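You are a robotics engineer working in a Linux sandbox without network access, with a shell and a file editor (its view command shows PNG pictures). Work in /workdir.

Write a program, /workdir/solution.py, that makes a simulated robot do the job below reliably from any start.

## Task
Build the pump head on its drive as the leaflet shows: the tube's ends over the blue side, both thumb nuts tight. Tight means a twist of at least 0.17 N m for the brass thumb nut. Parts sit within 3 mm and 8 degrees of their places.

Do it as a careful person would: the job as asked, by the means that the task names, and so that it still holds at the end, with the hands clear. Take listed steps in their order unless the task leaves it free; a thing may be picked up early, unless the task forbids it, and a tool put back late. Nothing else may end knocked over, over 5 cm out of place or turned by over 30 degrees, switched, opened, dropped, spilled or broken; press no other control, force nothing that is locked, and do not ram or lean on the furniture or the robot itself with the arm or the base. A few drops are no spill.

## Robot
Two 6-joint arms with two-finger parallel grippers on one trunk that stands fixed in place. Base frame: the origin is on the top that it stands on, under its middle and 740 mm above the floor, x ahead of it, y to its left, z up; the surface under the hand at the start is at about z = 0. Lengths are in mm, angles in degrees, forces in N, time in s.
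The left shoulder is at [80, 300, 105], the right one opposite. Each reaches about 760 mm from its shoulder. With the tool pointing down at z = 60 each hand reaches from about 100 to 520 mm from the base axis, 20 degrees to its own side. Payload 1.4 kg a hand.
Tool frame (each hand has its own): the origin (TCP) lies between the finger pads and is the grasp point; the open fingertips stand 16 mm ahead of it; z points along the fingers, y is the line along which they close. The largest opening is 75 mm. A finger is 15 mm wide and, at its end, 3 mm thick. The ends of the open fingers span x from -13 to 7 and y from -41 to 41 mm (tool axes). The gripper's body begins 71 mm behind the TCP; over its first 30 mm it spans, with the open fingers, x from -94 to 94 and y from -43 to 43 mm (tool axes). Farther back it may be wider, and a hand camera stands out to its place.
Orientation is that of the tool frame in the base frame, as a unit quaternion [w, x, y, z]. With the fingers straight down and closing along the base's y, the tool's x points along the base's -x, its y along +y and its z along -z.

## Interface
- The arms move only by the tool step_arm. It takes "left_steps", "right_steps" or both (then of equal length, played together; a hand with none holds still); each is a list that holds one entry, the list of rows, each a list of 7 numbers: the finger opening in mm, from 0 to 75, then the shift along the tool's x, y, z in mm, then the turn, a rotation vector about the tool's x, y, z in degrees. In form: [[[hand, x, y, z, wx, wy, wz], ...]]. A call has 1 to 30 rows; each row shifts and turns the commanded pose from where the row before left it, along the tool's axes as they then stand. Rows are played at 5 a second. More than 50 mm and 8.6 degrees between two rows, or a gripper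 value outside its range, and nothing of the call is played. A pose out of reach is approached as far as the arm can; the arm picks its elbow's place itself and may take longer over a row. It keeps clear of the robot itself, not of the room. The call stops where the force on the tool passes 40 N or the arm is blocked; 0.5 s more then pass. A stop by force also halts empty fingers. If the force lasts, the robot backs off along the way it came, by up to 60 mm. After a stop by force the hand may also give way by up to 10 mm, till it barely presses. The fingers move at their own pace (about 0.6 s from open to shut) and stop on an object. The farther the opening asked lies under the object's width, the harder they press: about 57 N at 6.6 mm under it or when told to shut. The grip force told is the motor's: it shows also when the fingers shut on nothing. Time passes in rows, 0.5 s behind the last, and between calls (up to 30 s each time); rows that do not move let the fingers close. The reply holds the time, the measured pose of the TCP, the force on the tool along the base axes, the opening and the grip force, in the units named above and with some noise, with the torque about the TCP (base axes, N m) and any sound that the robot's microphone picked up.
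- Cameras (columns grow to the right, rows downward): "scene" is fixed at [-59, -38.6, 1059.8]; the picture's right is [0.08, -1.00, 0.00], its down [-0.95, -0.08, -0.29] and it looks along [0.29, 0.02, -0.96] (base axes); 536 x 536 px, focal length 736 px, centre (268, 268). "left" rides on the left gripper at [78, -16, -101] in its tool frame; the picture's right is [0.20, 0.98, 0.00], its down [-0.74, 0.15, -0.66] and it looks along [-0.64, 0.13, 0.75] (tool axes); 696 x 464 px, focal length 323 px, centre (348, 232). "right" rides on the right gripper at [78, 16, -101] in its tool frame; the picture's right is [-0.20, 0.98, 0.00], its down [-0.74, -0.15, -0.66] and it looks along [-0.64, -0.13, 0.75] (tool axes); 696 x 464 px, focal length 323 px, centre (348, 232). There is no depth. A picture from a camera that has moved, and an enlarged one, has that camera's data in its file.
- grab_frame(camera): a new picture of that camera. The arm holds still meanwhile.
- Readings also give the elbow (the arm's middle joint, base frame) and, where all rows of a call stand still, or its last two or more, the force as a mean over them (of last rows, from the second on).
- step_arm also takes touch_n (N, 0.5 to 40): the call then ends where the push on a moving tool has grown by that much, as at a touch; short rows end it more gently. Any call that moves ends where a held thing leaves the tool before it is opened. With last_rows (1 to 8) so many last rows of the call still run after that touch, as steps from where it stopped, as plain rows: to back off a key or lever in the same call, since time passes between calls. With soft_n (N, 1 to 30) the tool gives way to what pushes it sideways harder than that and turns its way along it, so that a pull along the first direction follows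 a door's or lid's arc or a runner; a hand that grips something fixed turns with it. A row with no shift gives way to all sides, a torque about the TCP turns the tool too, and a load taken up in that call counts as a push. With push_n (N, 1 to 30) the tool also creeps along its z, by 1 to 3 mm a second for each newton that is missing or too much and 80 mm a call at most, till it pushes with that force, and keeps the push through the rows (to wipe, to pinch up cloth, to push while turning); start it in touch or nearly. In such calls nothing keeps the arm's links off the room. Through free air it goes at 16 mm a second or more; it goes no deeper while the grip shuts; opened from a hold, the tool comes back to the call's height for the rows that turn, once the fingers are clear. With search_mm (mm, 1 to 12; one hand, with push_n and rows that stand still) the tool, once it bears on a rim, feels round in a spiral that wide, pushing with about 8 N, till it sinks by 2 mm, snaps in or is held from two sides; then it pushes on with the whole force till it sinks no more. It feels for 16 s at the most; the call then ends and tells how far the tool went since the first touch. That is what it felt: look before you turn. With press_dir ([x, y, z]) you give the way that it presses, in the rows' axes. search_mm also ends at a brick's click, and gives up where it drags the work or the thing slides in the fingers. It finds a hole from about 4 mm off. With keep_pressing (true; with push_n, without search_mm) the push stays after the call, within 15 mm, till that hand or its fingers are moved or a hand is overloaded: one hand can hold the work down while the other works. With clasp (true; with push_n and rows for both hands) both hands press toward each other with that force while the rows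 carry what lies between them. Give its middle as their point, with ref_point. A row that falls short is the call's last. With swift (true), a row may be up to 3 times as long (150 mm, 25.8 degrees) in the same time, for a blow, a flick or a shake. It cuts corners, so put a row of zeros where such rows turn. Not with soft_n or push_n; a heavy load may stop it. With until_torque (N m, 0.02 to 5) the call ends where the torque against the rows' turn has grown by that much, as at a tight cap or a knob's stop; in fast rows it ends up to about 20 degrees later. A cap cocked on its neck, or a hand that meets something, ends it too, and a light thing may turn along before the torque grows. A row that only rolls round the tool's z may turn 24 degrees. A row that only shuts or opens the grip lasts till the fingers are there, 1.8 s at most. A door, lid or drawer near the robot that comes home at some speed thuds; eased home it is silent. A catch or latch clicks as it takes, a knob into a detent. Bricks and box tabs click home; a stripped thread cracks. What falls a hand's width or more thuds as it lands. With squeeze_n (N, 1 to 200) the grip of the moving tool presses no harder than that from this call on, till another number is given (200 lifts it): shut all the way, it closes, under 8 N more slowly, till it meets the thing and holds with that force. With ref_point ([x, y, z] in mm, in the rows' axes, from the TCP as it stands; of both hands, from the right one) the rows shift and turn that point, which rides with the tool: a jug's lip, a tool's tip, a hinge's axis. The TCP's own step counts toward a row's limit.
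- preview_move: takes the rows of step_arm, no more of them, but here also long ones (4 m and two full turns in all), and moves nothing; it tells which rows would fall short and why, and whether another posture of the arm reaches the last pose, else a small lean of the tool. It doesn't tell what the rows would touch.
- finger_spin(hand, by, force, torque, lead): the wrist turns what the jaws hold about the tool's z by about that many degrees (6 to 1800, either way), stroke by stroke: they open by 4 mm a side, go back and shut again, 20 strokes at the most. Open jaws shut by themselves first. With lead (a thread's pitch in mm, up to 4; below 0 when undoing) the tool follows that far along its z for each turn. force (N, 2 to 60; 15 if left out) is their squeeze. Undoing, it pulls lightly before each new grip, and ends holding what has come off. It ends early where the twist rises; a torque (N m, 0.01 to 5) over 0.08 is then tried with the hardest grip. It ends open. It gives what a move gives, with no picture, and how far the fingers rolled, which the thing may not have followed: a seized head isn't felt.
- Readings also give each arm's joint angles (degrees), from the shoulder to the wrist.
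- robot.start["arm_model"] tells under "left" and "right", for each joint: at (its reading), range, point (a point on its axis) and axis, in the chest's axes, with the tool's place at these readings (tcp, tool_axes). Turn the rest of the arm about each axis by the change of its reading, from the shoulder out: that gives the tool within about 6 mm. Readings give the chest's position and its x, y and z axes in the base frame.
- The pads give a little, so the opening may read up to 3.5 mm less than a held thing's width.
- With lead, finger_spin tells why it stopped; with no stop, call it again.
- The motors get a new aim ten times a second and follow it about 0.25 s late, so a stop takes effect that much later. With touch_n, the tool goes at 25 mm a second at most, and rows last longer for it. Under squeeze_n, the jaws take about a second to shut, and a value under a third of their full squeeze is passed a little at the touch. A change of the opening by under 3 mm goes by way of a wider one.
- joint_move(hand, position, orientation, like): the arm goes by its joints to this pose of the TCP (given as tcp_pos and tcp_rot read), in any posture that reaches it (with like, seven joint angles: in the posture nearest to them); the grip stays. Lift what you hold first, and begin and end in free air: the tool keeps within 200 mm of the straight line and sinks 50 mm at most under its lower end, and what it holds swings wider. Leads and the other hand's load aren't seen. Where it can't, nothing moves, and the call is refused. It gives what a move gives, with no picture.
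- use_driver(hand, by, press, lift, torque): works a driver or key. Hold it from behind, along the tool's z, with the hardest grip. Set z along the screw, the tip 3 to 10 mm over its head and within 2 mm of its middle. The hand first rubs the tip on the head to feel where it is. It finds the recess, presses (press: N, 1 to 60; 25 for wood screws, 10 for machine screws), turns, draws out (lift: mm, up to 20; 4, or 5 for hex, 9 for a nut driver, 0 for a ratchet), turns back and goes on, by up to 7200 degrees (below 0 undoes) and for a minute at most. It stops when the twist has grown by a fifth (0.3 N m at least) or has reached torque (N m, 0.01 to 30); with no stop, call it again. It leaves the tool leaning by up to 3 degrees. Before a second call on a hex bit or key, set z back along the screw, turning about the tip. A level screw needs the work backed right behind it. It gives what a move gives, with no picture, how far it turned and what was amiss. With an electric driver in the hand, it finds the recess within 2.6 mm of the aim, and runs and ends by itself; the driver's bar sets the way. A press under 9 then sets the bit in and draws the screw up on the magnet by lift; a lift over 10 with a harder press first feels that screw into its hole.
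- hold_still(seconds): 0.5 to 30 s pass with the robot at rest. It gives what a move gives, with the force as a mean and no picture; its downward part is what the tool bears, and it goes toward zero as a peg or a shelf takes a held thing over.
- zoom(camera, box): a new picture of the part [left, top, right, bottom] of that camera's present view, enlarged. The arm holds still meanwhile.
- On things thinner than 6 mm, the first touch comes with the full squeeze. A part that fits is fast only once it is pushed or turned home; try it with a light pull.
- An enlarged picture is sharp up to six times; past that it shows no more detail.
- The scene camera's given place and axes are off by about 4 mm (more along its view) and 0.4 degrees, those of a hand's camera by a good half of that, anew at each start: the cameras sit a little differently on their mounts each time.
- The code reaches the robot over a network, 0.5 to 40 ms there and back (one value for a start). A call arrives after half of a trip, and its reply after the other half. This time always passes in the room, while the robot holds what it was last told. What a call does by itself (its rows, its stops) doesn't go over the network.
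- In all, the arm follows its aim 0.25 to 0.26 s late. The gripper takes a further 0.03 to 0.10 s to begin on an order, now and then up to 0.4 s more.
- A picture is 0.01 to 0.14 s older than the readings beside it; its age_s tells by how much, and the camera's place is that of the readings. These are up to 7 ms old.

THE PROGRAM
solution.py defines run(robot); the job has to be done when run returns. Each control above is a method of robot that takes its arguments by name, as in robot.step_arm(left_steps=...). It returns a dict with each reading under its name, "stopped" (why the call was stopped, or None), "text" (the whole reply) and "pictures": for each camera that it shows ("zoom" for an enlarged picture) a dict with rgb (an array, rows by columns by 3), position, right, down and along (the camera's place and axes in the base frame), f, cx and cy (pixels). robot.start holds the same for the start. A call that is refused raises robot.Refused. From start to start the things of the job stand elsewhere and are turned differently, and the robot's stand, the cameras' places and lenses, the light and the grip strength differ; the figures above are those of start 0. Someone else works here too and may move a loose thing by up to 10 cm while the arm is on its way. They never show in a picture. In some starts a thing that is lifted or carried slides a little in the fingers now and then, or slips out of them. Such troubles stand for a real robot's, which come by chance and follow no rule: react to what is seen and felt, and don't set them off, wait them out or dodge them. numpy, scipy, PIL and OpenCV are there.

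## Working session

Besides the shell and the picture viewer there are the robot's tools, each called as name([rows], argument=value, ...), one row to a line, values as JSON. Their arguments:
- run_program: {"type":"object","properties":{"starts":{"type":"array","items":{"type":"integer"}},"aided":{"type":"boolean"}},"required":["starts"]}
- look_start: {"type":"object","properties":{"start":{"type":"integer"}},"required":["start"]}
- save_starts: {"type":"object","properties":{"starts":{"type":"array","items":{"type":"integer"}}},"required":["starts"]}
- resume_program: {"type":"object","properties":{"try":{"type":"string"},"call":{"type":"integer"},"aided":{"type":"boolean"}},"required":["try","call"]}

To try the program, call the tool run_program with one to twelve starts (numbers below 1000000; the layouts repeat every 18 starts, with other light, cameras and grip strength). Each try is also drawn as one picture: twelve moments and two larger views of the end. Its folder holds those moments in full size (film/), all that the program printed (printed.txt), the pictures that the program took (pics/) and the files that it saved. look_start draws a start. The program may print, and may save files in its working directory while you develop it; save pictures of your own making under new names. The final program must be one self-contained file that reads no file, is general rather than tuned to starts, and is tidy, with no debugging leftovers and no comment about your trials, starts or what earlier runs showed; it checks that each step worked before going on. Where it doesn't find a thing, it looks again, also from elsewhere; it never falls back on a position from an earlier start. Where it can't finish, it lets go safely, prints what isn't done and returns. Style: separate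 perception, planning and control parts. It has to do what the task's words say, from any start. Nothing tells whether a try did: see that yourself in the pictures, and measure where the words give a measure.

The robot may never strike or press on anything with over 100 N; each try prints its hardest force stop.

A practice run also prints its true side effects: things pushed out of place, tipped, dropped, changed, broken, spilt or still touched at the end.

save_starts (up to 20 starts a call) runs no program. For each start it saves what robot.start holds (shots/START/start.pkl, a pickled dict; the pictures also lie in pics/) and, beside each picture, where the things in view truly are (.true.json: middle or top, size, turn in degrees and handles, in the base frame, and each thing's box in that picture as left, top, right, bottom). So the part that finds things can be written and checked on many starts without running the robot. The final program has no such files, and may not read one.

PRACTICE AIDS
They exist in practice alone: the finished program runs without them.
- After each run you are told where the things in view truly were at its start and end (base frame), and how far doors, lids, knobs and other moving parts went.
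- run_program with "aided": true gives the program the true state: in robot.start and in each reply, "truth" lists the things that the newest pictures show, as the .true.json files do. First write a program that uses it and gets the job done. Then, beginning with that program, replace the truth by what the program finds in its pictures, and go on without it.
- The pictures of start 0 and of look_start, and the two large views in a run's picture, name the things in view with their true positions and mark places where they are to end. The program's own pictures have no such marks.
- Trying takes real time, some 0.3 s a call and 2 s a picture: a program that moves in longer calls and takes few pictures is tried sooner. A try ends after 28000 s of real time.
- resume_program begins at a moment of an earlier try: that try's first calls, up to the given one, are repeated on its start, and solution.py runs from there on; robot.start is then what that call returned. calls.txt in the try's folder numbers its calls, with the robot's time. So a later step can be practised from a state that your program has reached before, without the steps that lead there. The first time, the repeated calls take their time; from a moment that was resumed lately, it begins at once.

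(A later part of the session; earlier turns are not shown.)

```bash
cd /workdir; sed -n 100,156p src/m_worker.py; cat src/k_arm.py
```

```text
    @property
    def load_radius(self):
        return 0.0 if self.held is None else self.held.model.radius

    def travel(self, joints, opening=None):
        width = self.arm.width if opening is None else max(opening, self.arm.width)
        tightness, stops = self.space().route(self.arm.joints, joints, width, self.load)
        if tightness > 0.6:
            raise Setback("there is no free way")
        self.arm.opening = self.arm.opening if opening is None else opening
        self.arm.follow(stops[1:])

    def hover(self, tool, heights, wanted, opening=None, sight=None):
        """Goes to the lowest of the heights over a tool pose at which the hand is clear, with a part in sight if given."""
        self.target, kinematics = tool, self.arm.kinematics
        tools = np.array([eased(kinematics, shifted(tool, UP * height), radius=self.load_radius) for height in heights])
        joints = kinematics.inverse(tools)
        gaps = np.minimum(self.space().clearance(tools, opening or self.arm.width, self.load), body_gap(kinematics, joints) + 15)
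        merit = np.where(kinematics.margin(joints) > 0, np.minimum(gaps, wanted), -np.inf)
        if sight is not None:
            merit -= [30 * max(self.planner(sight).hidden(frame) - 0.3, 0) for frame in tools]
        self.travel(self.arm.posture(tools[merit.argmax()]), opening)

    def park(self):
        self.target = None
        if np.abs(self.arm.joints - self.PARKED).max() > 5:
            self.travel(self.PARKED)

    def rise(self, height):
        self.arm.slide(eased(self.arm.kinematics, shifted(self.arm.tool, UP * height), radius=self.load_radius), 8.0)

    def lift(self):
        """Rises off the table, and over the studs where the hand is at the drive."""
        tool, level = self.arm.tool, 35.0
        lowest = apply(tool, [[0, 0, 16]] if self.held is None else self.load)[:, 2].min()
        if any(drive.distance(tool[:3, 3] * [1, 1, 0] + UP * 20) < 5 for drive in self.bench.all(DRIVE)):
            level = STUD_TOP + 15
        if lowest < level:
            self.rise(max(level - lowest, 25))

    # -- looking

    def screens(self, thing, *without):
        if self.held is not None:
            self.held.frame = self.arm.tool @ self.hold
        return [self.arm.screen] + self.bench.screens(thing, *without)

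    def see_drive(self, reach):
        """Corrects the arm by where its camera sees the drive; gives how far off that seemed."""
        drive, (model, track) = self.bench.drive, self.bench.drive_looks
        screens, spread = self.screens(drive, *track), [10, 10, 10, 5, 5, 5]
        view = self.camera.close_up(apply(drive.frame, block((-75, 75), (-60, 60), (DECK, STUD_TOP))), reach)
        fit = refine(view, model, drive.frame, spread, 3.0, screens) if reach <= 4 else Fit(drive.frame)
        if fit.score < 0.7:
            turns = range(-40, 41, 4) if reach > 50 else (-4, 0, 4)
            guesses = variants(drive.frame, view, turns, (-14, -7, 0, 7, 14))


# ---------------------------------------------------------------- control: one arm

class Setback(Exception):
    """A step did not work; the job looks again and tries anew."""


class Arm:
    """Moves one arm to true tool poses, making up for the friction and the bias of its joints."""

    FRICTION = np.array([0.25, 0.7, 0.7, 0.35, 0.35, 0.3])
    BIAS_SPREAD = np.array([3.0] * 6 + [4.0] * 3)
    SIDES = np.array([1, 1, 1, -1, 1, 1])
    SHOULDER, TRIMMING = np.eye(6)[1], [0, 1, 3, 5]

    def __init__(self, robot, hand):
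        self.robot, self.hand = robot, hand
        model = robot.start["arm_model"][hand], np.array(robot.start["chest position"])
        self.as_read, self.kinematics = Kinematics(*model), Kinematics(*model)
        self.opening = 75.0
        self.read(robot.start)
        self.aim = self.joints
        self.lag, self.way = np.zeros(6), np.zeros(6)

    def read(self, reply):
        w, *xyz = reply[self.hand + "_tcp_rot"]
        joints = self.as_read.inverse(pose(reply[self.hand + "_tcp_pos"], Rotation.from_quat([*xyz, w]).as_matrix()))
        told = np.delete(reply[self.hand + "_joint angles"], 2)
        self.joints = joints if np.abs(joints - told).max() < 1.0 else told
        self.width = reply[self.hand + "_grip_width"]
        self.reply = reply
        if reply["stopped"]:
            self.aim = self.joints
        return reply["stopped"]

    @property
    def tool(self):
        return self.kinematics.forward(self.joints)

    @property
    def screen(self):
        return hand_solid(round(self.width)), self.tool, 1.2

    def correct(self, true_tool):
        """Takes the likeliest bias with which the present readings mean this pose."""
        for _ in range(3):
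            miss = np.concatenate([true_tool[:3, 3] - self.tool[:3, 3], rotvec(true_tool @ inv(self.tool))])
            slope = np.hstack([self.kinematics.jacobian(self.joints), np.eye(6, 3)])
            gain = (slope * self.BIAS_SPREAD ** 2).T
            self.kinematics.bias = gain @ np.linalg.solve(slope @ gain + 1e-3 * np.eye(6), miss + slope @ self.kinematics.bias)

    def posture(self, tool):
        joints = self.kinematics.inverse(tool)
        if self.kinematics.margin(joints) < -2.0:
            raise Setback("a pose is out of reach")
        return joints

    def play(self, postures, openings=None, **options):
        """Plays one row for each posture; gives why the arm stopped early, or None."""
        postures = np.clip(postures, *(self.as_read.limits + [0.3, -0.3]).T)
        rows = [(joints, opening) for a, b, opening in zip([self.aim, *postures], postures, openings or itertools.repeat(self.opening))
                for joints in self.rows_through([a, b], 48.0, 8.4)]
        for start in range(0, len(rows), 30):
            steps = []
            for joints, self.opening in rows[start:start + 30]:
                step = inv(self.as_read.forward(self.aim)) @ self.as_read.forward(joints)
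                steps.append([float(v) for v in (self.opening, *step[:3, 3], *rotvec(step))])
                self.aim = joints
            if self.read(self.robot.step_arm(**{self.hand + "_steps": [steps]}, **options)):
                return self.reply["stopped"]
        return None

    def rows_through(self, stops, shift=40.0, turn=8.0):
        """Postures along straight lines in joint space, with the tool at most so far apart."""
        rows = []
        for a, b in zip(stops, stops[1:]):
            probe = [self.as_read.forward(q) for q in np.linspace(a, b, 13)]
            steps = [inv(p) @ q for p, q in zip(probe, probe[1:])]
            longest = max(max(np.linalg.norm(s[:3, 3]) / shift, np.linalg.norm(rotvec(s)) / turn) for s in steps)
            rows += list(np.linspace(a, b, math.ceil(12 * longest + 1e-6) + 1)[1:])
        return rows

    def jump(self, joints):
        """Goes by the joints to a posture, which also makes the commanded pose known again."""
        self.aim = np.clip(joints, *(self.as_read.limits + [1.0, -1.0]).T)
        frame = self.as_read.forward(self.aim)
        x, y, z, w = Rotation.from_matrix(frame[:3, :3]).as_quat().tolist()
        try:
            self.read(self.robot.joint_move(hand=self.hand, position=frame[:3, 3].tolist(), orientation=[w, x, y, z],
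                                            like=np.insert(self.aim, 2, 0).tolist()))
        except self.robot.Refused as refusal:
            self.aim = self.joints
            raise Setback(f"the {self.hand} arm cannot go there: {refusal}") from None

    def follow(self, stops):
        """Goes through free air along postures."""
        rows = self.rows_through([self.aim, *stops])
        self.way = np.zeros(6)
        if self.play(rows + rows[-1:]):
            raise Setback(f"the {self.hand} arm was stopped on its way: {self.reply['stopped']}")
        if np.abs(self.joints - stops[-1]).max() > 4.0:
            self.jump(stops[-1])

    def grip(self, opening, **options):
        return self.play([self.aim] * 2, [opening] * 2, **options)

    def line_to(self, goal, step):
        """Rows that take the tool straight from its aim to a pose, leading by the lag."""
        start = self.kinematics.forward(self.aim - self.lag)
        shift, turn = goal[:3, 3] - start[:3, 3], rotvec(goal @ inv(start))
        count = math.ceil(max(np.linalg.norm(shift) / step, np.linalg.norm(turn) / 4.0) + 1e-6)
        frames = [shifted(turned(start, turn * s, start[:3, 3]), shift * s) for s in np.arange(1, count + 1) / count]
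        return [self.posture(eased(self.kinematics, frame, margin=-1.0)) + self.lag for frame in frames]

    def slide(self, goal, step=4.0, **options):
        rows = self.line_to(goal, step)
        self.way = np.zeros(6)
        return self.play(rows + rows[-1:], **options)

    def relax(self):
        """Takes back the command to where the arm is, so that it presses no more."""
        self.lag, self.way = np.zeros(6), np.zeros(6)
        rows = self.rows_through([self.aim, self.joints])
        self.play(rows + rows[-1:])

    def approach(self, aim, chosen):
        """Backs the chosen joints off and brings them to an aim, each always from the same side."""
        friction = np.maximum(self.FRICTION, self.SHOULDER * np.minimum(self.lag, 1.4))
        before = aim - chosen * self.way * (2 * friction + 0.3)
        stopped = self.play(self.rows_through([self.aim, before], 15.0, 5.0) + [before, (before + aim) / 2, aim, aim])
        if stopped or np.abs(self.aim - self.joints).max() > 5:
            raise Setback(f"the {self.hand} arm has met something")

    def settle(self, goal, tolerance, tries, point=(0, 0, 16), radius=0.0):
        """Brings a point of the tool onto its goal, and trims each way of missing it with one joint alone."""
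        target = self.posture(goal)
        if not self.way.any() or np.abs(self.joints - target).max() > 1.2:
            self.lag, self.way = (self.lag if self.way.any() else self.SIDES * self.FRICTION), self.SIDES
            self.approach(target + self.lag, np.ones(6))
        for _ in range(tries):
            slope = self.kinematics.jacobian(self.joints)
            slope[:3] += np.radians(np.cross(slope[3:].T, self.tool[:3, :3] @ point)).T
            slope = slope[np.ix_([0, 1, 2, 5], self.TRIMMING)]
            miss = [*(apply(goal, point) - apply(self.tool, point)), rotvec(goal @ inv(self.tool))[2]]
            change = np.linalg.solve(slope, miss)
            wrong = np.abs(change) * np.linalg.norm(slope * [[1], [1], [0.25], [math.radians(radius)]], axis=0) > tolerance
            if not wrong.any():
                break
            chosen, step = np.zeros(6), np.zeros(6)
            chosen[self.TRIMMING], step[self.TRIMMING] = wrong, change * wrong
            self.approach(self.aim + 0.8 * step, chosen)
        self.lag = self.aim - self.joints

    def dip(self, depth):
        """Lowers the tool by the shoulder alone, so that the other joints stay exactly as they are."""
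        step = self.SHOULDER / -self.kinematics.jacobian(self.joints)[2, 1]
        start = np.where(step, np.maximum(self.aim, self.joints + self.FRICTION), self.aim)
        self.lag, goal = start - self.joints, self.tool[2, 3] - depth
        stopped = self.play([start + step * depth * share for share in (0.2, 0.4, 0.6, 0.8, 1, 1)])
        short = self.tool[2, 3] - goal
        if short > 2.5 and not stopped:
            self.play([self.aim + step * min(short, 8) * share for share in (0.5, 1, 1)])

    def lower(self, goal):
        """Slides down to a pose; gives how far the tool stays above it."""
        if not self.slide(goal) and self.tool[2, 3] - goal[2, 3] > 2.0:
            self.dip(min(self.tool[2, 3] - goal[2, 3], 6))
        return self.tool[2, 3] - goal[2, 3]
```

```bash
cd /workdir; cat src/h_plan.py; cat tmp/sim.py
```

```text
# ---------------------------------------------------------------- planning: grasps and seats

class Grip:
    """How a kind of part is held: its width between the fingers, and tool poses in its frame, each with a cost.

    A part with a drop is let go that far over its seat, where the fingers would otherwise meet something.
    """

    def __init__(self, width, grasps, costs, drop=0.0):
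        self.width, self.grasps, self.costs, self.drop = width, np.array(grasps), np.array(costs), drop
        self.opening, self.let_go = min(width + 14, 75.0), width + 8


ALL_ROUND = [((0, 0), heading) for heading in range(0, 360, 10)]
TRACK_WALL = [(around(38.5, 0, start=angle, end=angle, count=1)[0, :2], angle + side)
              for angle in range(40, 141, 10) for side in (-90, 90)]


def grip_from_above(width, tips, spots=ALL_ROUND, lean_cost=0.1, drop=0.0, leans=range(-20, 31, 5)):
    """Grasps at spots, each a place and a heading, with the fingertips so high on the part."""
    grasps, costs = [], []
    for (place, heading), lean in itertools.product(spots, leans):
        turn = tool_down(heading, lean)
        dip = min((turn @ [x, 0, 4])[2] for x in (-4.5, 7))
        grasps.append(pose(np.array([*place, tips - dip]) - turn @ [0, 0, 12], turn))
        costs.append(lean_cost * abs(lean))
    return Grip(width, grasps, costs, drop)


def grip_lying(width, height, leans):
    """Grasps across a round part that lies with its x down: leaning toward its top, or as a last resort from above."""
    turns = [tool_down(0 if lean > 0 else 180, lean) for lean in (*leans, 90, -90, 105, -105)]
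    return Grip(width, [pose(UP * height - turn @ [1, 0, 12], turn) for turn in turns], [0, 1, 0, 1, 15, 15, 16, 16])


def grip_upside_down():
    """Grasps for a nut that stands on its top, leaning as far as the table allows."""
    grip = grip_from_above(24.5, 5.5, lean_cost=0.0, leans=(-30, 42))
    return Grip(grip.width, NUT_TURNED_OVER @ grip.grasps, grip.costs)


GRIPS = {ROTOR: grip_from_above(50, 1.5), ROLLER: grip_from_above(19, 4.0), DISC: grip_from_above(50, 1.2),
         TRACK: grip_from_above(12, 25.0, TRACK_WALL, drop=3.5), COVER: grip_from_above(20, 10.0),
         NUT: grip_from_above(24.5, 4.5, lean_cost=0.2)}
LYING_GRIPS = {ROLLER: grip_lying(19, 8.0, (65, 70, -55, -62)), NUT: grip_lying(24.5, 9.5, (60, 65, -50, -55))}
UPSIDE_DOWN, TWIST = grip_upside_down(), grip_from_above(24.5, 6.0, ALL_ROUND[:1], lean_cost=0.2)


def grip_for(part):
    if part.model is NUT and tilt_of(part.frame) > 135:
        return UPSIDE_DOWN
    return LYING_GRIPS[part.model] if part.lying and part.model in LYING_GRIPS else GRIPS.get(part.model)


def reach_cost(kinematics, tools, rise):
    """A cost for working at tool poses and so far above them: infinite out of reach, small well inside it."""
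    joints = np.array([kinematics.inverse(shifted(tools, UP * z)) for z in (0, rise, rise + 40)])
    margin, gap = kinematics.margin(joints[:2]).min(0), body_gap(kinematics, joints)
    gap = np.where(np.isnan(joints[2, ..., 2]), gap[:2].min(0), gap.min(0))
    cost = np.maximum(9 - margin, 0) ** 2 / 15 + np.maximum(20 - gap, 0) ** 2 / 25
    cost += (np.maximum(55 - joints[0, ..., 2], 0) / 10) ** 2 + np.abs(joints[0, ..., 5]) / 200
    return np.where((margin > 2.0) & (gap > -3.0), cost, np.inf)


class Seat:
    """Where a part belongs on the thing that carries it; the entry is how far above that it first touches."""

    def __init__(self, model, carrier, offset, entry):
        self.model, self.carrier, self.offset, self.entry = model, carrier, offset, entry
        self.turns = np.arange(0, 360, model.period or 15)

    def frame(self, turn=0.0):
        return self.carrier.frame @ pose(self.offset, yaw=turn)

    def tools(self, grasps):
        """The tool's pose for each of the grasps and each of the seat's turns."""
        return np.array([self.frame(turn) @ grasps for turn in self.turns]).swapaxes(0, 1)

    def costs(self, kinematics, tools):
        return reach_cost(kinematics, tools, self.entry + 6)

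    def entered(self, place):
        """Whether a part that is so placed in the seat's frame has got past the first touch."""
        return np.hypot(*place[:2, 3]) < 3.5 and place[2, 3] < self.entry - 2.5

    def holds(self, frame):
        """Whether a part at that pose sits in the seat."""
        place = inv(self.frame()) @ frame
        turned_by = abs(wrap(yaw_of(place), self.model.period)) if self.model.period > 20 else 0
        return np.hypot(*place[:2, 3]) < 2.5 and place[2, 3] < 2.2 and tilt_of(place) < 5 and turned_by < 8


class Thread(Seat):
    """A nut's seat. Its turns run clockwise, and a turn is the better the longer a stroke can go on from it."""

    STEP, STROKE = 7.5, 20

    def __init__(self, carrier, stud):
        super().__init__(NUT, carrier, (*stud, DECK + 39), 7)
        self.turns = np.arange(0, -360, -self.STEP)

    def entered(self, place):
        aside = np.hypot(*place[:2, 3])
        return aside < 2.3 and place[2, 3] < self.entry - 0.8 - 4 * max(aside - 1.3, 0)

    def centres(self, frame):
        place = inv(self.frame()) @ frame
        return np.hypot(*place[:2, 3]) < 3 and place[2, 3] < self.entry + 2 and tilt_of(place) < 12

    def costs(self, kinematics, tools):
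        costs = super().costs(kinematics, tools)
        ahead = np.array([np.roll(costs, -i, 1) for i in range(self.STROKE + 1)])
        within = np.logical_and.accumulate(ahead < np.inf)
        steps = within.sum(0) - 1
        strain = np.where(within, ahead, 0).sum(0) / np.maximum(steps, 1)
        return np.where(steps >= 6, costs + strain + 120 / np.maximum(steps, 1) - 120 / self.STROKE, np.inf)


class Spot(Seat):
    """A free place on the table. A part held at too steep a lean is left there to tip upright, or else onto its side."""

    def __init__(self, model, place):
        super().__init__(model, Thing(None, pose(place)), (0, 0, 0), 10)
        self.turns = np.arange(0, 360, 15)

    def tools(self, grasps):
        middle, limited = UP * self.model.height / 2, []
        for grasp in grasps:
            lean = math.degrees(math.atan2(-grasp[2, 0], -grasp[2, 2]))
            tilt = lean - (np.clip(lean, -25, 36) if -66 < lean < 77 else np.clip(lean - math.copysign(90, lean), -35, 47))
            dip = np.abs([math.sin(math.radians(tilt)), math.cos(math.radians(tilt))]) @ [self.model.radius, middle[2]] - middle[2]
            limited.append(shifted(turned(grasp, grasp[:3, 1] * tilt, middle), UP * dip))
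        return super().tools(np.array(limited))

    def rest(self, frame):
        """The pose in which a part comes to rest that is let go here at the given one."""
        place = self.frame()[:3, 3]
        if tilt_of(frame) < 45:
            return pose(place, yaw=yaw_of(frame))
        return laid(self.model, place, math.degrees(math.atan2(frame[1, 2], frame[0, 2])))


class Planner:
    """Chooses how one arm takes a part and brings it to its seat, shying from tool poses at which it has failed."""

    def __init__(self, space, eye, failures, part, grip):
        self.space, self.kinematics, self.eye, self.failures = space, space.kinematics, eye, failures
        self.part, self.grip = part, grip

    def doubt(self, tool):
        return sum(6 * math.exp(-(((tool - failed) * [2, 2, 2, 0.025]) ** 2).sum()) for failed in self.failures)

    def hidden(self, tool):
        """The share of the part that the hand's camera cannot see."""
        return self.space.hidden(apply(self.part.frame, self.part.model.cloud[::3]), apply(tool, self.eye))

    def pick_cost(self, tool):
        hidden = self.hidden(shifted(tool, UP * 30))
        cost = 12 * hidden + (40 * self.hidden(shifted(tool, UP * 120)) if hidden else 0)
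        return cost + self.space.crowding(tool, self.grip.opening, 40, self.part.corners[:, 2].min()) + self.doubt(tool)

    def seat_cost(self, tool, seat):
        last = shifted(tool, UP * self.grip.drop)
        return self.space.crowding(last, self.grip.let_go, max(seat.entry + 8, 20), 0.0) + self.doubt(tool)

    def overlook(self):
        """A tool pose high above the part, from which the camera sees all of its top, as (cost, pose)."""
        top, options = apply(self.part.frame, UP * DECK), []
        x, y = top[:2] - self.kinematics.base
        for aside, nearer in itertools.product((0, -40, 40, -80, 80), (0, 45)):
            turn, in_view = tool_down(math.degrees(math.atan2(y, x)) + aside), np.array([-20, 0, 135 - nearer])
            tool = eased(self.kinematics, pose(top - turn @ in_view, turn), pivot=in_view)
            cost = reach_cost(self.kinematics, tool, 0) + 15 * self.hidden(tool) + self.doubt(tool)
            options.append((cost + abs(aside) / 40 + nearer / 15, tool))
        return min(options, key=first)

    def choose(self, seat, near=None):
        """The cheapest grasp as (cost, grasp); near is a tool pose that it should stay close to."""
        picks, places = self.part.frame @ self.grip.grasps, seat.tools(self.grip.grasps)
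        costs = (self.grip.costs + reach_cost(self.kinematics, picks, 15))[:, None] + seat.costs(self.kinematics, places)
        if near is not None:
            costs += np.linalg.norm(picks[:, :3, :3] - near[:3, :3], axis=(1, 2))[:, None] * 5
        at_pick, at_seat, best = {}, {}, (np.inf, None)
        for i, j in zip(*np.unravel_index(np.argsort(costs, None), costs.shape)):
            least = min(at_pick.values(), default=0), min(at_seat.values(), default=0)
            if costs[i, j] + (sum(least) if len(at_pick) > 12 else 0) >= best[0]:
                break
            if i not in at_pick:
                at_pick[i] = self.pick_cost(picks[i])
            if costs[i, j] + at_pick[i] + least[1] < best[0]:
                key = tuple(np.round(places[i, j, :3].ravel() * ([8, 8, 8, 0.3] * 3)))
                if key not in at_seat:
                    at_seat[key] = self.seat_cost(places[i, j], seat)
                best = min(best, (costs[i, j] + at_pick[i] + at_seat[key], self.grip.grasps[i]), key=first)
        return best

    def turn_for(self, seat, grasp):
        """The number of the best of the seat's turns for a grasp, with its cost."""
        tools = seat.tools(grasp[None])
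        costs = [cost + self.seat_cost(tool, seat) if cost < np.inf else cost
                 for tool, cost in zip(tools[0], seat.costs(self.kinematics, tools)[0])]
        return int(np.argmin(costs)), min(costs)

    def onward_costs(self, spot, seat):
        """For each turn in which the part may be left on a spot, a cost for reaching it there and then its seat."""
        grasps = self.grip.grasps
        later = self.grip.costs + seat.costs(self.kinematics, seat.tools(grasps)).min(1)
        return (reach_cost(self.kinematics, spot.tools(grasps), 15) + later[:, None]).min(0)

    def stroke(self, thread, start, step=Thread.STEP):
        """Tool poses from a start clockwise round a stud, as far as the arm reaches and the hand is free."""
        tools = np.array([turned(start, UP * -step * i, thread.frame()[:3, 3]) for i in range(thread.STROKE + 1)])
        free = self.kinematics.margin(self.kinematics.inverse(tools)) > 1.0
        free &= self.space.clearance(shifted(tools, UP * 5), self.grip.opening) > 2.0
        return tools[:max(np.logical_and.accumulate(free).sum(), 3)]

    def twisting_grasp(self, thread):
        """The tool's pose in a thread's frame from which the best stroke begins, as (cost, grasp)."""
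        options = [(*self.turn_for(thread, grasp), cost, grasp) for grasp, cost in zip(TWIST.grasps, TWIST.costs)]
        turn, cost, extra, grasp = min(options, key=lambda option: option[1] + option[2])
        return cost + extra, pose(yaw=thread.turns[turn]) @ grasp


def free_spots(space, model, bases, clutter, count=3):
    """Places on the table with room for a part, handy for the arms that stand at the bases, the best first."""
    grid = table_grid((20, 480), (-420, 421), 15.0, 3.0).reshape(-1, 3)
    room = space.room(grid, model.radius + 60)
    if len(clutter):
        room = np.minimum(room, KDTree(clutter[:, :2]).query(grid[:, :2])[0])
    merit = np.where(room > model.radius + 4, np.minimum(room - model.radius, 45), -np.inf) - np.abs(grid[:, 1]) / 20
    for base in bases:
        merit -= 10 * ((np.linalg.norm(grid[:, :2] - base, axis=1) - 300) / 110) ** 4
    spots = []
    while len(spots) < count and merit.max() > -np.inf:
        place = grid[merit.argmax()]
        spots.append(Spot(model, place * [1, 1, 0]))
        merit[np.linalg.norm(grid - place, axis=1) < 70] = -np.inf
    return spots


# ---------------------------------------------------------------- planning: where to look

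LOOKOUTS = [np.array([swing, *shape, 90.0, roll]) for swing in (-10, 15, 40, 65, 90)
            for shape in ((0, 95, 85), (20, 68, 85)) for roll in (-105, -55, 0, 55, 105)]


class Search:
    """Keeps count of how likely each part of the table is to hold a missing thing of each kind."""

    def __init__(self, models):
        self.points = table_grid((-20, 540), (-560, 561), 20.0, 15.0).reshape(-1, 3)
        self.chance = {model: np.ones(len(self.points)) for model in models}
        self.looks = []

    def suspect(self, thing, spread, weight):
        if thing.model in self.chance:
            bell = np.exp(-((self.points - thing.middle)[:, :2] ** 2).sum(1) / 2 / spread ** 2) + 1e-9
            self.chance[thing.model] += weight * bell / bell.sum()

    def sight(self, view, screens):
        """Which points a view shows well, and from another side than the earlier looks did."""
        shown = in_sight(view, self.points, 0.1 * view.f) & ~screened(self.points, view.eye, screens, 18.0)
        for frame, seen in self.looks:
            if np.abs(frame - view.frame).max() < 30:
                shown &= ~seen
        return shown

    def gain(self, view, screens, models):
        seen = self.sight(view, screens)
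        return sum(self.chance[model][seen].sum() / self.chance[model].sum() for model in models)

    def note(self, view, screens):
        seen = self.sight(view, screens)
        self.looks.append((view.frame, seen))
        for chance in self.chance.values():
            chance[seen] *= 0.15
# kinematic simulator with stub perception. usage: sim.py [-v] [-f faultrate] seeds...   (seed<18: true layout)
__name__='x'
exec(open('/workdir/tmp/t2.py').read())
import traceback,collections
W=None
def footprint(t): return cv2.convexHull(np.float32(t.corners[:,:2]))
def layout(seed):
    R=np.random.default_rng(seed);U=R.uniform
    if seed<18: T=truth(seed);c=[t for t in T if t.model is LEAFLET][0].frame[1,3]
    else:
        c=U(-160,195)
        T=[Thing(LEAFLET,pose([U(555,628),c,0],yaw=U(-95,-85))),Thing(BOARDS[0],pose([U(285,350),c+U(215,250),0],yaw=U(-99,-86))),Thing(BOARDS[1],pose([U(270,348),c-U(235,310),0],yaw=U(-104,-80)))]
        T.append(Thing(DISC,T[1].frame@pose([48,33,14],yaw=U(0,120))))
    box={DRIVE:(170,440,-75,60),TRACK:(-5,365,-470,-100),COVER:(90,476,-420,-50),ROTOR:(150,475,30,330),NUT:(95,475,-430,70),ROLLER:(45,500,-120,290)}
< truncated lines 293-298 >
...    if abs(t.middle[1])>535 or min(np.hypot(t.middle[0]-65,abs(t.middle[1])-300),999)<88 or np.hypot(t.middle[0]-65,abs(t.middle[1])-300)>490: continue
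            if min(s.distance(p).min() for s in (MAST,ARM_BASES))<12: continue
            if any(b.model in BOARDS and b.model.solid.distance(apply(inv(b.frame),p)).min()<1 for b in T):
                if m is DRIVE: continue
                t.frame=shifted(t.frame,UP*6.2);p=p+UP*6.2
                if not any(b.model in BOARDS and b.distance(t.middle*[1,1,0]+UP*3)<0 for b in T): continue
            if any(o.model.solid.distance(apply(inv(o.frame),p)).min()<(0.1 if o.model in BOARDS else 15) for o in T): continue
            if any(o.model in (TRACK,) and np.linalg.norm((o.middle-t.middle)[:2])<60 for o in T): continue
            T.append(t)
    if seed==14:
        t=[t for t in T if t.model is ROLLER and t.middle[0]>400][0];t.frame=pose(t.middle*[1,1,0],yaw=170)@pose([-8,0,9.5],rot([0,90,0]))
    return T
class SimArm:
    def __init__(s,w,hand):
        m=w.start['arm_model'][hand],np.array(w.start['chest position']);s.k,s.t=Kinematics(*m),Kinematics(*m)
        s.t.bias=np.r_[w.R.normal(size=6)*[0.6,0.6,0.6,1.5,1.5,1.5],0,0,0];s.q=np.delete(w.start[hand+'_joint angles'],2);s.cmd=s.k.forward(s.q)
        s.width=75.0;s.held=None;s.hand=hand
    @property
    def tool(s): return s.t.forward(s.q)
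class World:
    class Refused(Exception): pass
    def __init__(s,seed,faults):
        s.R=np.random.default_rng(seed+999);s.faults=faults
        s.start=pickle.load(open(f'/workdir/shots/{seed%18}/start.pkl','rb'));s.T=layout(seed);s.arms={h:SimArm(s,h) for h in HANDS}
        s.time=0;s.notes=[];s.hits={};s.calls=0;s.log=[];s.moved=False
        for h,a in s.arms.items():
            x,y,z,w=Rotation.from_matrix(a.cmd[:3,:3]).as_quat();s.start[h+'_tcp_pos']=a.cmd[:3,3].tolist();s.start[h+'_tcp_rot']=[w,x,y,z]
    def note(s,*a): s.notes.append(' '.join(map(str,a)));s.log.append(f'{s.time:.0f} ## '+s.notes[-1])
    def reply(s,stopped=None):
        r=dict(stopped=stopped,time=s.time,text='');s.calls+=1;s.time+=0.5
        if s.time>5000: raise TimeoutError('cap')
        for h,a in s.arms.items():
            f=a.k.forward(a.q);x,y,z,w=Rotation.from_matrix(f[:3,:3]).as_quat()
            r.update({h+'_tcp_pos':f[:3,3],h+'_tcp_rot':[w,x,y,z],h+'_joint angles':np.insert(a.q,2,0),h+'_grip_width':a.width})
            if stopped and a is s.last: a.cmd=f
        return r
    def where(s):
        return '/'.join(f.name for f in traceback.extract_stack() if f.name in ('pick','travel','release','leave','enter','sink','twist','tighten','get_clear','meet_drive','search','park','lift','jump'))
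    def collide(s,a):
        tool=a.tool;p=apply(tool,hand_cloud(round(a.width),a.k.side));load=None if a.held is None else apply(a.held.frame,a.held.model.cloud)
        def hit(what,d):
            k=(what,s.where())
            if what=='table' and 'leave' in k[1] or what in ('hand-cover','hand-track') and d<6 and k[1] in ('','twist','enter','tighten','tighten/twist'): return
            if k[1] in ('sink','release','release/lift') or what=='hand-cover' and d<3 and ('twist' in k[1] or 'tighten' in k[1]): return
            if d>s.hits.get(k,0): s.hits[k]=d;s.log.append(f'{s.time:.0f} ## hit {what} {d:.0f}')
        if p[:,2].min()<-2: hit('table',-p[:,2].min())
        o=s.arms[HANDS[a.hand=='left']]
        for name,solid,frame,t in [(t.model.name,t.model.solid,t.frame,t) for t in s.T if t is not a.held and np.linalg.norm(t.middle-tool[:3,3])<t.model.radius+260]+[('mast',MAST,np.eye(4),None),('base',ARM_BASES,np.eye(4),None)]:
            d=solid.distance(apply(inv(frame),p),5).min()
            if d<-1.5: hit('hand-'+name,-d)
            if load is not None and not (t is not None and (t.mounted or t.model is DRIVE) and any(w in s.where() for w in ('sink','twist','enter','release')) and 'travel' not in s.where()):
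                d=solid.distance(apply(inv(frame),load),5).min()
                if d<-3 and not (t is not None and t.model in BOARDS and 'travel' not in s.where()): hit(a.held.model.name+'-'+name,-d)
    def seats(s):
        d=[t for t in s.T if t.model is DRIVE][0];r=[t for t in s.T if t.model is ROTOR][0]
        out=[Seat(ROTOR,d,(0,0,DECK),8),Seat(TRACK,d,(0,0,DECK),46),Seat(COVER,d,(0,0,DECK+34),12)]+[Thread(d,x) for x in STUDS]
        return out+([Seat(ROLLER,r,(*p,8),23) for p in PINS]+[Seat(DISC,r,(0,0,24),7)] if r.mounted else [])
    def drop(s,t,fall=False):
        for seat in s.seats():
            p=inv(seat.frame())@t.frame
            if seat.model is t.model and np.hypot(*p[:2,3])<4 and p[2,3]<seat.entry and not fall:
                yaw=yaw_of(p);per=t.model.period
                if per>20 and abs(wrap(yaw,per))>5: continue
                z=0 if t.model is not NUT else getattr(t,'z',5)
                t.frame=seat.frame(yaw-wrap(yaw,per) if per>20 else yaw)@pose(UP*z);t.mounted=True
                if t.model is NUT: t.z=z
                return
        t.mounted=False;place=t.middle*[1,1,0];lying=t.model in (ROLLER,NUT) and (s.R.random()<0.5 if fall else tilt_of(t.frame)>42)
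        for i in range(400):
            f=pose(place+(s.R.normal(size=3)*[1,1,0]*(i*0.6+15*fall)),yaw=yaw_of(t.frame) if tilt_of(t.frame)<45 else s.R.uniform(0,360))
            if lying: f=f@pose([-t.model.height/2,0,t.model.radius],rot([0,90,0]))
            for z in (0,6.2):
                p=apply(shifted(f,UP*z),t.model.cloud)
                if all(o is t or o.model.solid.distance(apply(inv(o.frame),p)).min()>0.1 for o in s.T) and min(x.distance(p).min() for x in (MAST,ARM_BASES))>0:
                    t.frame=shifted(f,UP*z)
                    if i>3 and not fall: s.note('put',t.model.name,'on something')
                    return
    def step_arm(s,left_steps=None,right_steps=None,until_torque=None,squeeze_n=None):
        a=s.last=s.arms['left' if left_steps else 'right'];rows=(left_steps or right_steps)[0]
        for r in rows:
            if np.linalg.norm(r[1:4])>50 or np.linalg.norm(r[4:])>8.6 or not 0<=r[0]<=75: raise s.Refused(f'bad row {r}')
        for r in rows:
            s.time+=0.2;before=a.tool
            a.cmd=a.cmd@pose(r[1:4],rot(r[4:]));q=a.k.inverse(a.cmd);q[5]=a.q[5]+wrap(q[5]-a.q[5])
            if np.isnan(q).any() or (q<a.k.limits[:,0]-.5).any() or (q>a.k.limits[:,1]+.5).any(): s.note('short',s.where(),q.round())
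            else:
                a.q=np.clip(a.q,q-Arm.FRICTION,q+Arm.FRICTION)
                if body_gap(a.k,q)<-6: s.hits['held back',s.where()]=max(-body_gap(a.k,q),s.hits.get(('held back',s.where()),0))
            t=a.held
            if t is not None:
                if t.model is NUT and until_torque:
                    if not t.mounted: s.drop(t)
                    t.z-=4*abs(rotvec(a.tool@inv(before))[2])/360;t.frame[2,3]=DECK+39+max(t.z,-0.8)
                    if t.z<-0.8: t.tight=getattr(t,'tight',0) or squeeze_n or until_torque>0.2;return s.reply('torque')
                elif not (t.model is NUT and t.mounted): t.frame=a.tool@a.hold
                if r[0]>a.width: a.held=None;s.drop(t)
                elif not t.mounted and 'travel' in s.where() and s.R.random()<s.faults/25:
                    a.held=None;s.drop(t,True);s.note('SLIP',t.model.name,t.middle.round(),'lying'*t.lying,'drive gap %.0f'%[d for d in s.T if d.model is DRIVE][0].distance(t.middle,99));a.width=0;return s.reply('the held thing left the tool')
            if a.held is None:
                if r[0]==0 and a.width>0:
                    a.width=0
                    for t in s.T:
                        if t.model in PARTS and t.model.solid.distance(apply(inv(t.frame)@a.tool,[[0,0,13],[0,0,8],[0,0,15]])).min()<(1 if t.model is not ROTOR else 3):
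                            a.held,a.width=t,GRIPS[t.model].width-1;t.mounted=t.mounted and t.model is NUT
                            if t.model is not TRACK and not t.mounted:
                                c=apply(inv(a.tool),t.middle);t.frame=shifted(t.frame,-a.tool[:3,1]*c[1])
                            a.hold=inv(a.tool)@t.frame
                    if a.held is None: s.note('empty grasp')
                elif r[0]>0: a.width=r[0]
            s.collide(a)
        if s.faults and not s.moved and s.R.random()<s.faults/60 and 'travel' in s.where():
            loose=[t for t in s.T if t.model in PARTS and not t.mounted and t is not a.held]
            if loose:
                t=loose[s.R.integers(len(loose))];s.moved=True;d=s.R.uniform(0,7);t.frame=shifted(t.frame,np.array([np.cos(d),np.sin(d),0])*s.R.uniform(40,100));n=len(s.notes);s.drop(t);del s.notes[n:];s.note('MOVED',t.model.name,t.middle.round())
        return s.reply()
    def joint_move(s,hand,position,orientation,like):
        a=s.arms[hand];q=np.delete(like,2)
        for a.q in np.linspace(a.q,q,8): s.collide(a)
        a.cmd=a.k.forward(q);s.time+=2;return s.reply()
    def true_cam(s,cam): return cam.lens.frame if cam.name=='scene' else s.arms[cam.name].tool@cam.mount
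    def seen(s,view,t):
        eye=view.true[:3,3];tv=copy.copy(view);tv.frame=view.true;p=apply(t.frame,t.model.cloud[::2])
        if t.model is COVER: p=np.vstack([p,apply(t.frame,KNOB.pieces[0])])
        scr=[(o.screen[0],o.frame,-1.0) for o in s.T if o is not t and o.model not in BOARDS and not (t.model is DRIVE and o.mounted)]+[(MAST,np.eye(4),0),(ARM_BASES,np.eye(4),0)]
        scr+=[(hand_solid(round(a.width)),a.tool,-1.0) if h==view.name else (arm_solid(a.t,a.q),np.eye(4),-15) for h,a in s.arms.items()]
        ok=tv.contains(tv.project(p),2)&((p-eye)@view.true[:3,2]>10)&~screened(p,eye,scr)
        return view.frame@inv(view.true)@t.frame,ok.mean()
def _view(cam,*a):
    v=cam.lens_at(cam.frame);v.true=W.true_cam(cam);v.name=cam.name;W.time+=0.3;return v
Camera.whole=Camera.enlarged=Camera.mosaic=_view
def _cal(s): s.mount_score=0.9;return True
HandCamera.calibrate=_cal
def stubfit(view,model,guesses,reach):
    m=DRIVE if model is DRIVE_WITH_TRACK else model;best=Fit(guesses[0],0.3,1)
    for t in W.T:
        if t.model is not m: continue
        f,share=W.seen(view,t);mid=apply(f,UP*m.height/2)
        def off(g): return np.linalg.norm(np.cross(apply(g,UP*m.height/2)-mid,unit(mid-view.eye)))
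        g=min(guesses,key=off)
        if off(g)<90 and (share<0.3 or off(g)>reach*1.15+1 and reach>20): W.log.append(f'   {m.name} off {off(g):.0f} reach {reach} share {share:.2f}')
        if off(g)>reach*1.15+1 or share<(0.12 if reach<12 or m is DRIVE and reach<20 else 0.3) or abs(tilt_of(g)-tilt_of(f))>35: continue
        if m.period<360: f=min((f@pose(yaw=y) for y in np.arange(0,360,m.period or 2)),key=lambda x:np.abs(x-g)[:3,:3].sum())
        if m is ROLLER and f[:3,2]@g[:3,2]<0: f=f@pose(UP*16,rot([180,0,0]))
        if m is ROLLER and tilt_of(f)>45: f=min((f@pose(yaw=y) for y in np.arange(0,360,2)),key=lambda x:x[2,0])
        if m.period>130 and min(np.linalg.norm(rotvec(inv(g)@f)) for g in guesses)>15: continue
        best=max(best,Fit(nudged(f,W.R.normal(size=6)*0.12,UP*0),0.9-off(g)/1000,share))
    return best
def refine(view,model,frame,spread,reach,screens=()): return stubfit(view,model,[frame],reach+2)
def match(view,model,guesses,reach,spread,screens=(),*a,**k): return stubfit(view,model,guesses,reach)
hunt=match
def examine(view,model,poses,reach,screens): return stubfit(view,model,poses,reach)
class TableMap:
    def __init__(s,*a): pass
    def clutter(s): return np.zeros((0,3))
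def scan(view,known,screens,shunned=()):
    out=[];W.time+=20
    for t in W.T:
        f,share=W.seen(view,t)
        if t.model is not LEAFLET and (share<0.65 or not in_sight(view,apply(f,UP*10))) or W.R.random()<0.15*(t.model is not LEAFLET) or t.middle[2]>50 and t.model in PARTS: continue
        if t.model is LEAFLET: f=t.frame
        else:
            c=view.on_level(view.project(apply(f,UP*t.model.height/2)),t.middle[2]);f=shifted(t.frame,c-t.middle+W.R.normal(size=3)*[3,3,1])
        n=Thing(t.model,f)
        if (any(k.model is LEAFLET for k in known) if t.model is LEAFLET else not missing(t.model,known+out)) or any(n.may_be(o,view) for o in [*known,*out,*shunned]): continue
        out.append(n)
    if W.R.random()<W.faults/2:
        m=(NUT,ROLLER)[W.R.integers(2)];n=Thing(m,pose([W.R.uniform(100,520),W.R.uniform(-500,500),0]))
        if missing(m,known+out) and in_sight(view,n.middle) and all(t.distance(n.middle)>20 for t in W.T): out.append(n);W.note('FALSE',m.name,n.middle.round())
    return out,[]
def logged(cls,name,fmt):
    f=getattr(cls,name)
    def g(s,*a,**k):
        W.log.append(f'{W.time:.0f} {s.arm.hand[0] if hasattr(s,"arm") else ""} {name} {fmt(s,*a)}')
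        return f(s,*a,**k)
    setattr(cls,name,g)
logged(Worker,'pick',lambda s,p,seat:f'{p.model.name} {desc(p.frame)} -> {type(seat).__name__} {seat.frame()[:3,3].round()}')
logged(Worker,'travel',lambda s,q,*a:f'{s.arm.joints.round()} -> {q.round()} {s.arm.kinematics.forward(q)[:3,3].round()}')
for n in ('enter','tighten','put_down','get_clear','meet_drive'): logged(Worker,n,lambda *a:'')
logged(Job,'search',lambda s,c,n:[m.name for m in c])
_post=Arm.posture
def _posture(s,tool):
    q=s.kinematics.inverse(tool)
    if s.kinematics.margin(q)<-2: W.log.append(f'   posture {q.round()} bias {s.kinematics.bias.round(1)} in '+'/'.join(f'{f.name}:{f.lineno}' for f in traceback.extract_stack()[-5:-1]))
    return _post(s,tool)
Arm.posture=_posture
def _sinit(s,msg):
    Exception.__init__(s,msg)
    if 'left the tool' not in msg and W.where()!='get_clear': W.note('!',msg,'@'+W.where())
Setback.__init__=_sinit
def one(a):
    global W,print
    seed,faults,verbose=a;W=World(seed,faults);t0=time.time();said=[];_p=print;print=said.append
    W.log.append(' '.join(f'{t.model.name}{t.middle.round()}' for t in W.T))
    try: Job(W).run()
    except Exception: said.append(traceback.format_exc()[-700:])
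    print=_p
    ok=all(t.mounted and (t.model is not NUT or getattr(t,'tight',0)) for t in W.T if t.model in PARTS) and not said
    c=collections.Counter(W.notes)
    open(f'/workdir/tmp/simlog/{seed}.txt','w').write('\n'.join(W.log)+'\n')
    return ('\n'.join(W.log)+'\n' if verbose else '')+f"{seed} {'ok' if ok else 'FAILED'} {W.time:.0f}s cpu {time.time()-t0:.0f} "+' | '.join(said)+' '+'; '.join(f'{k}'+(f' x{n}' if n>1 else '') for k,n in list(c.items())[:12])+' '+' '.join(f'[{k[0]} {k[1]} {d:.0f}]' for k,d in W.hits.items())
args=sys.argv[1:];verbose='-v' in args;faults=float(args[args.index('-f')+1]) if '-f' in args else 0
seeds=[int(a) for i,a in enumerate(args) if a.isdigit() and args[i-1:i]!=['-f']]
if seeds:
    import multiprocessing as mp,__main__;__main__.one=one;one.__module__='__main__';cv2.setNumThreads(1)
    with mp.get_context('fork').Pool(2) as p:
        for r in p.imap_unordered(one,[(s,faults,verbose) for s in seeds]): print(r,flush=True)
```

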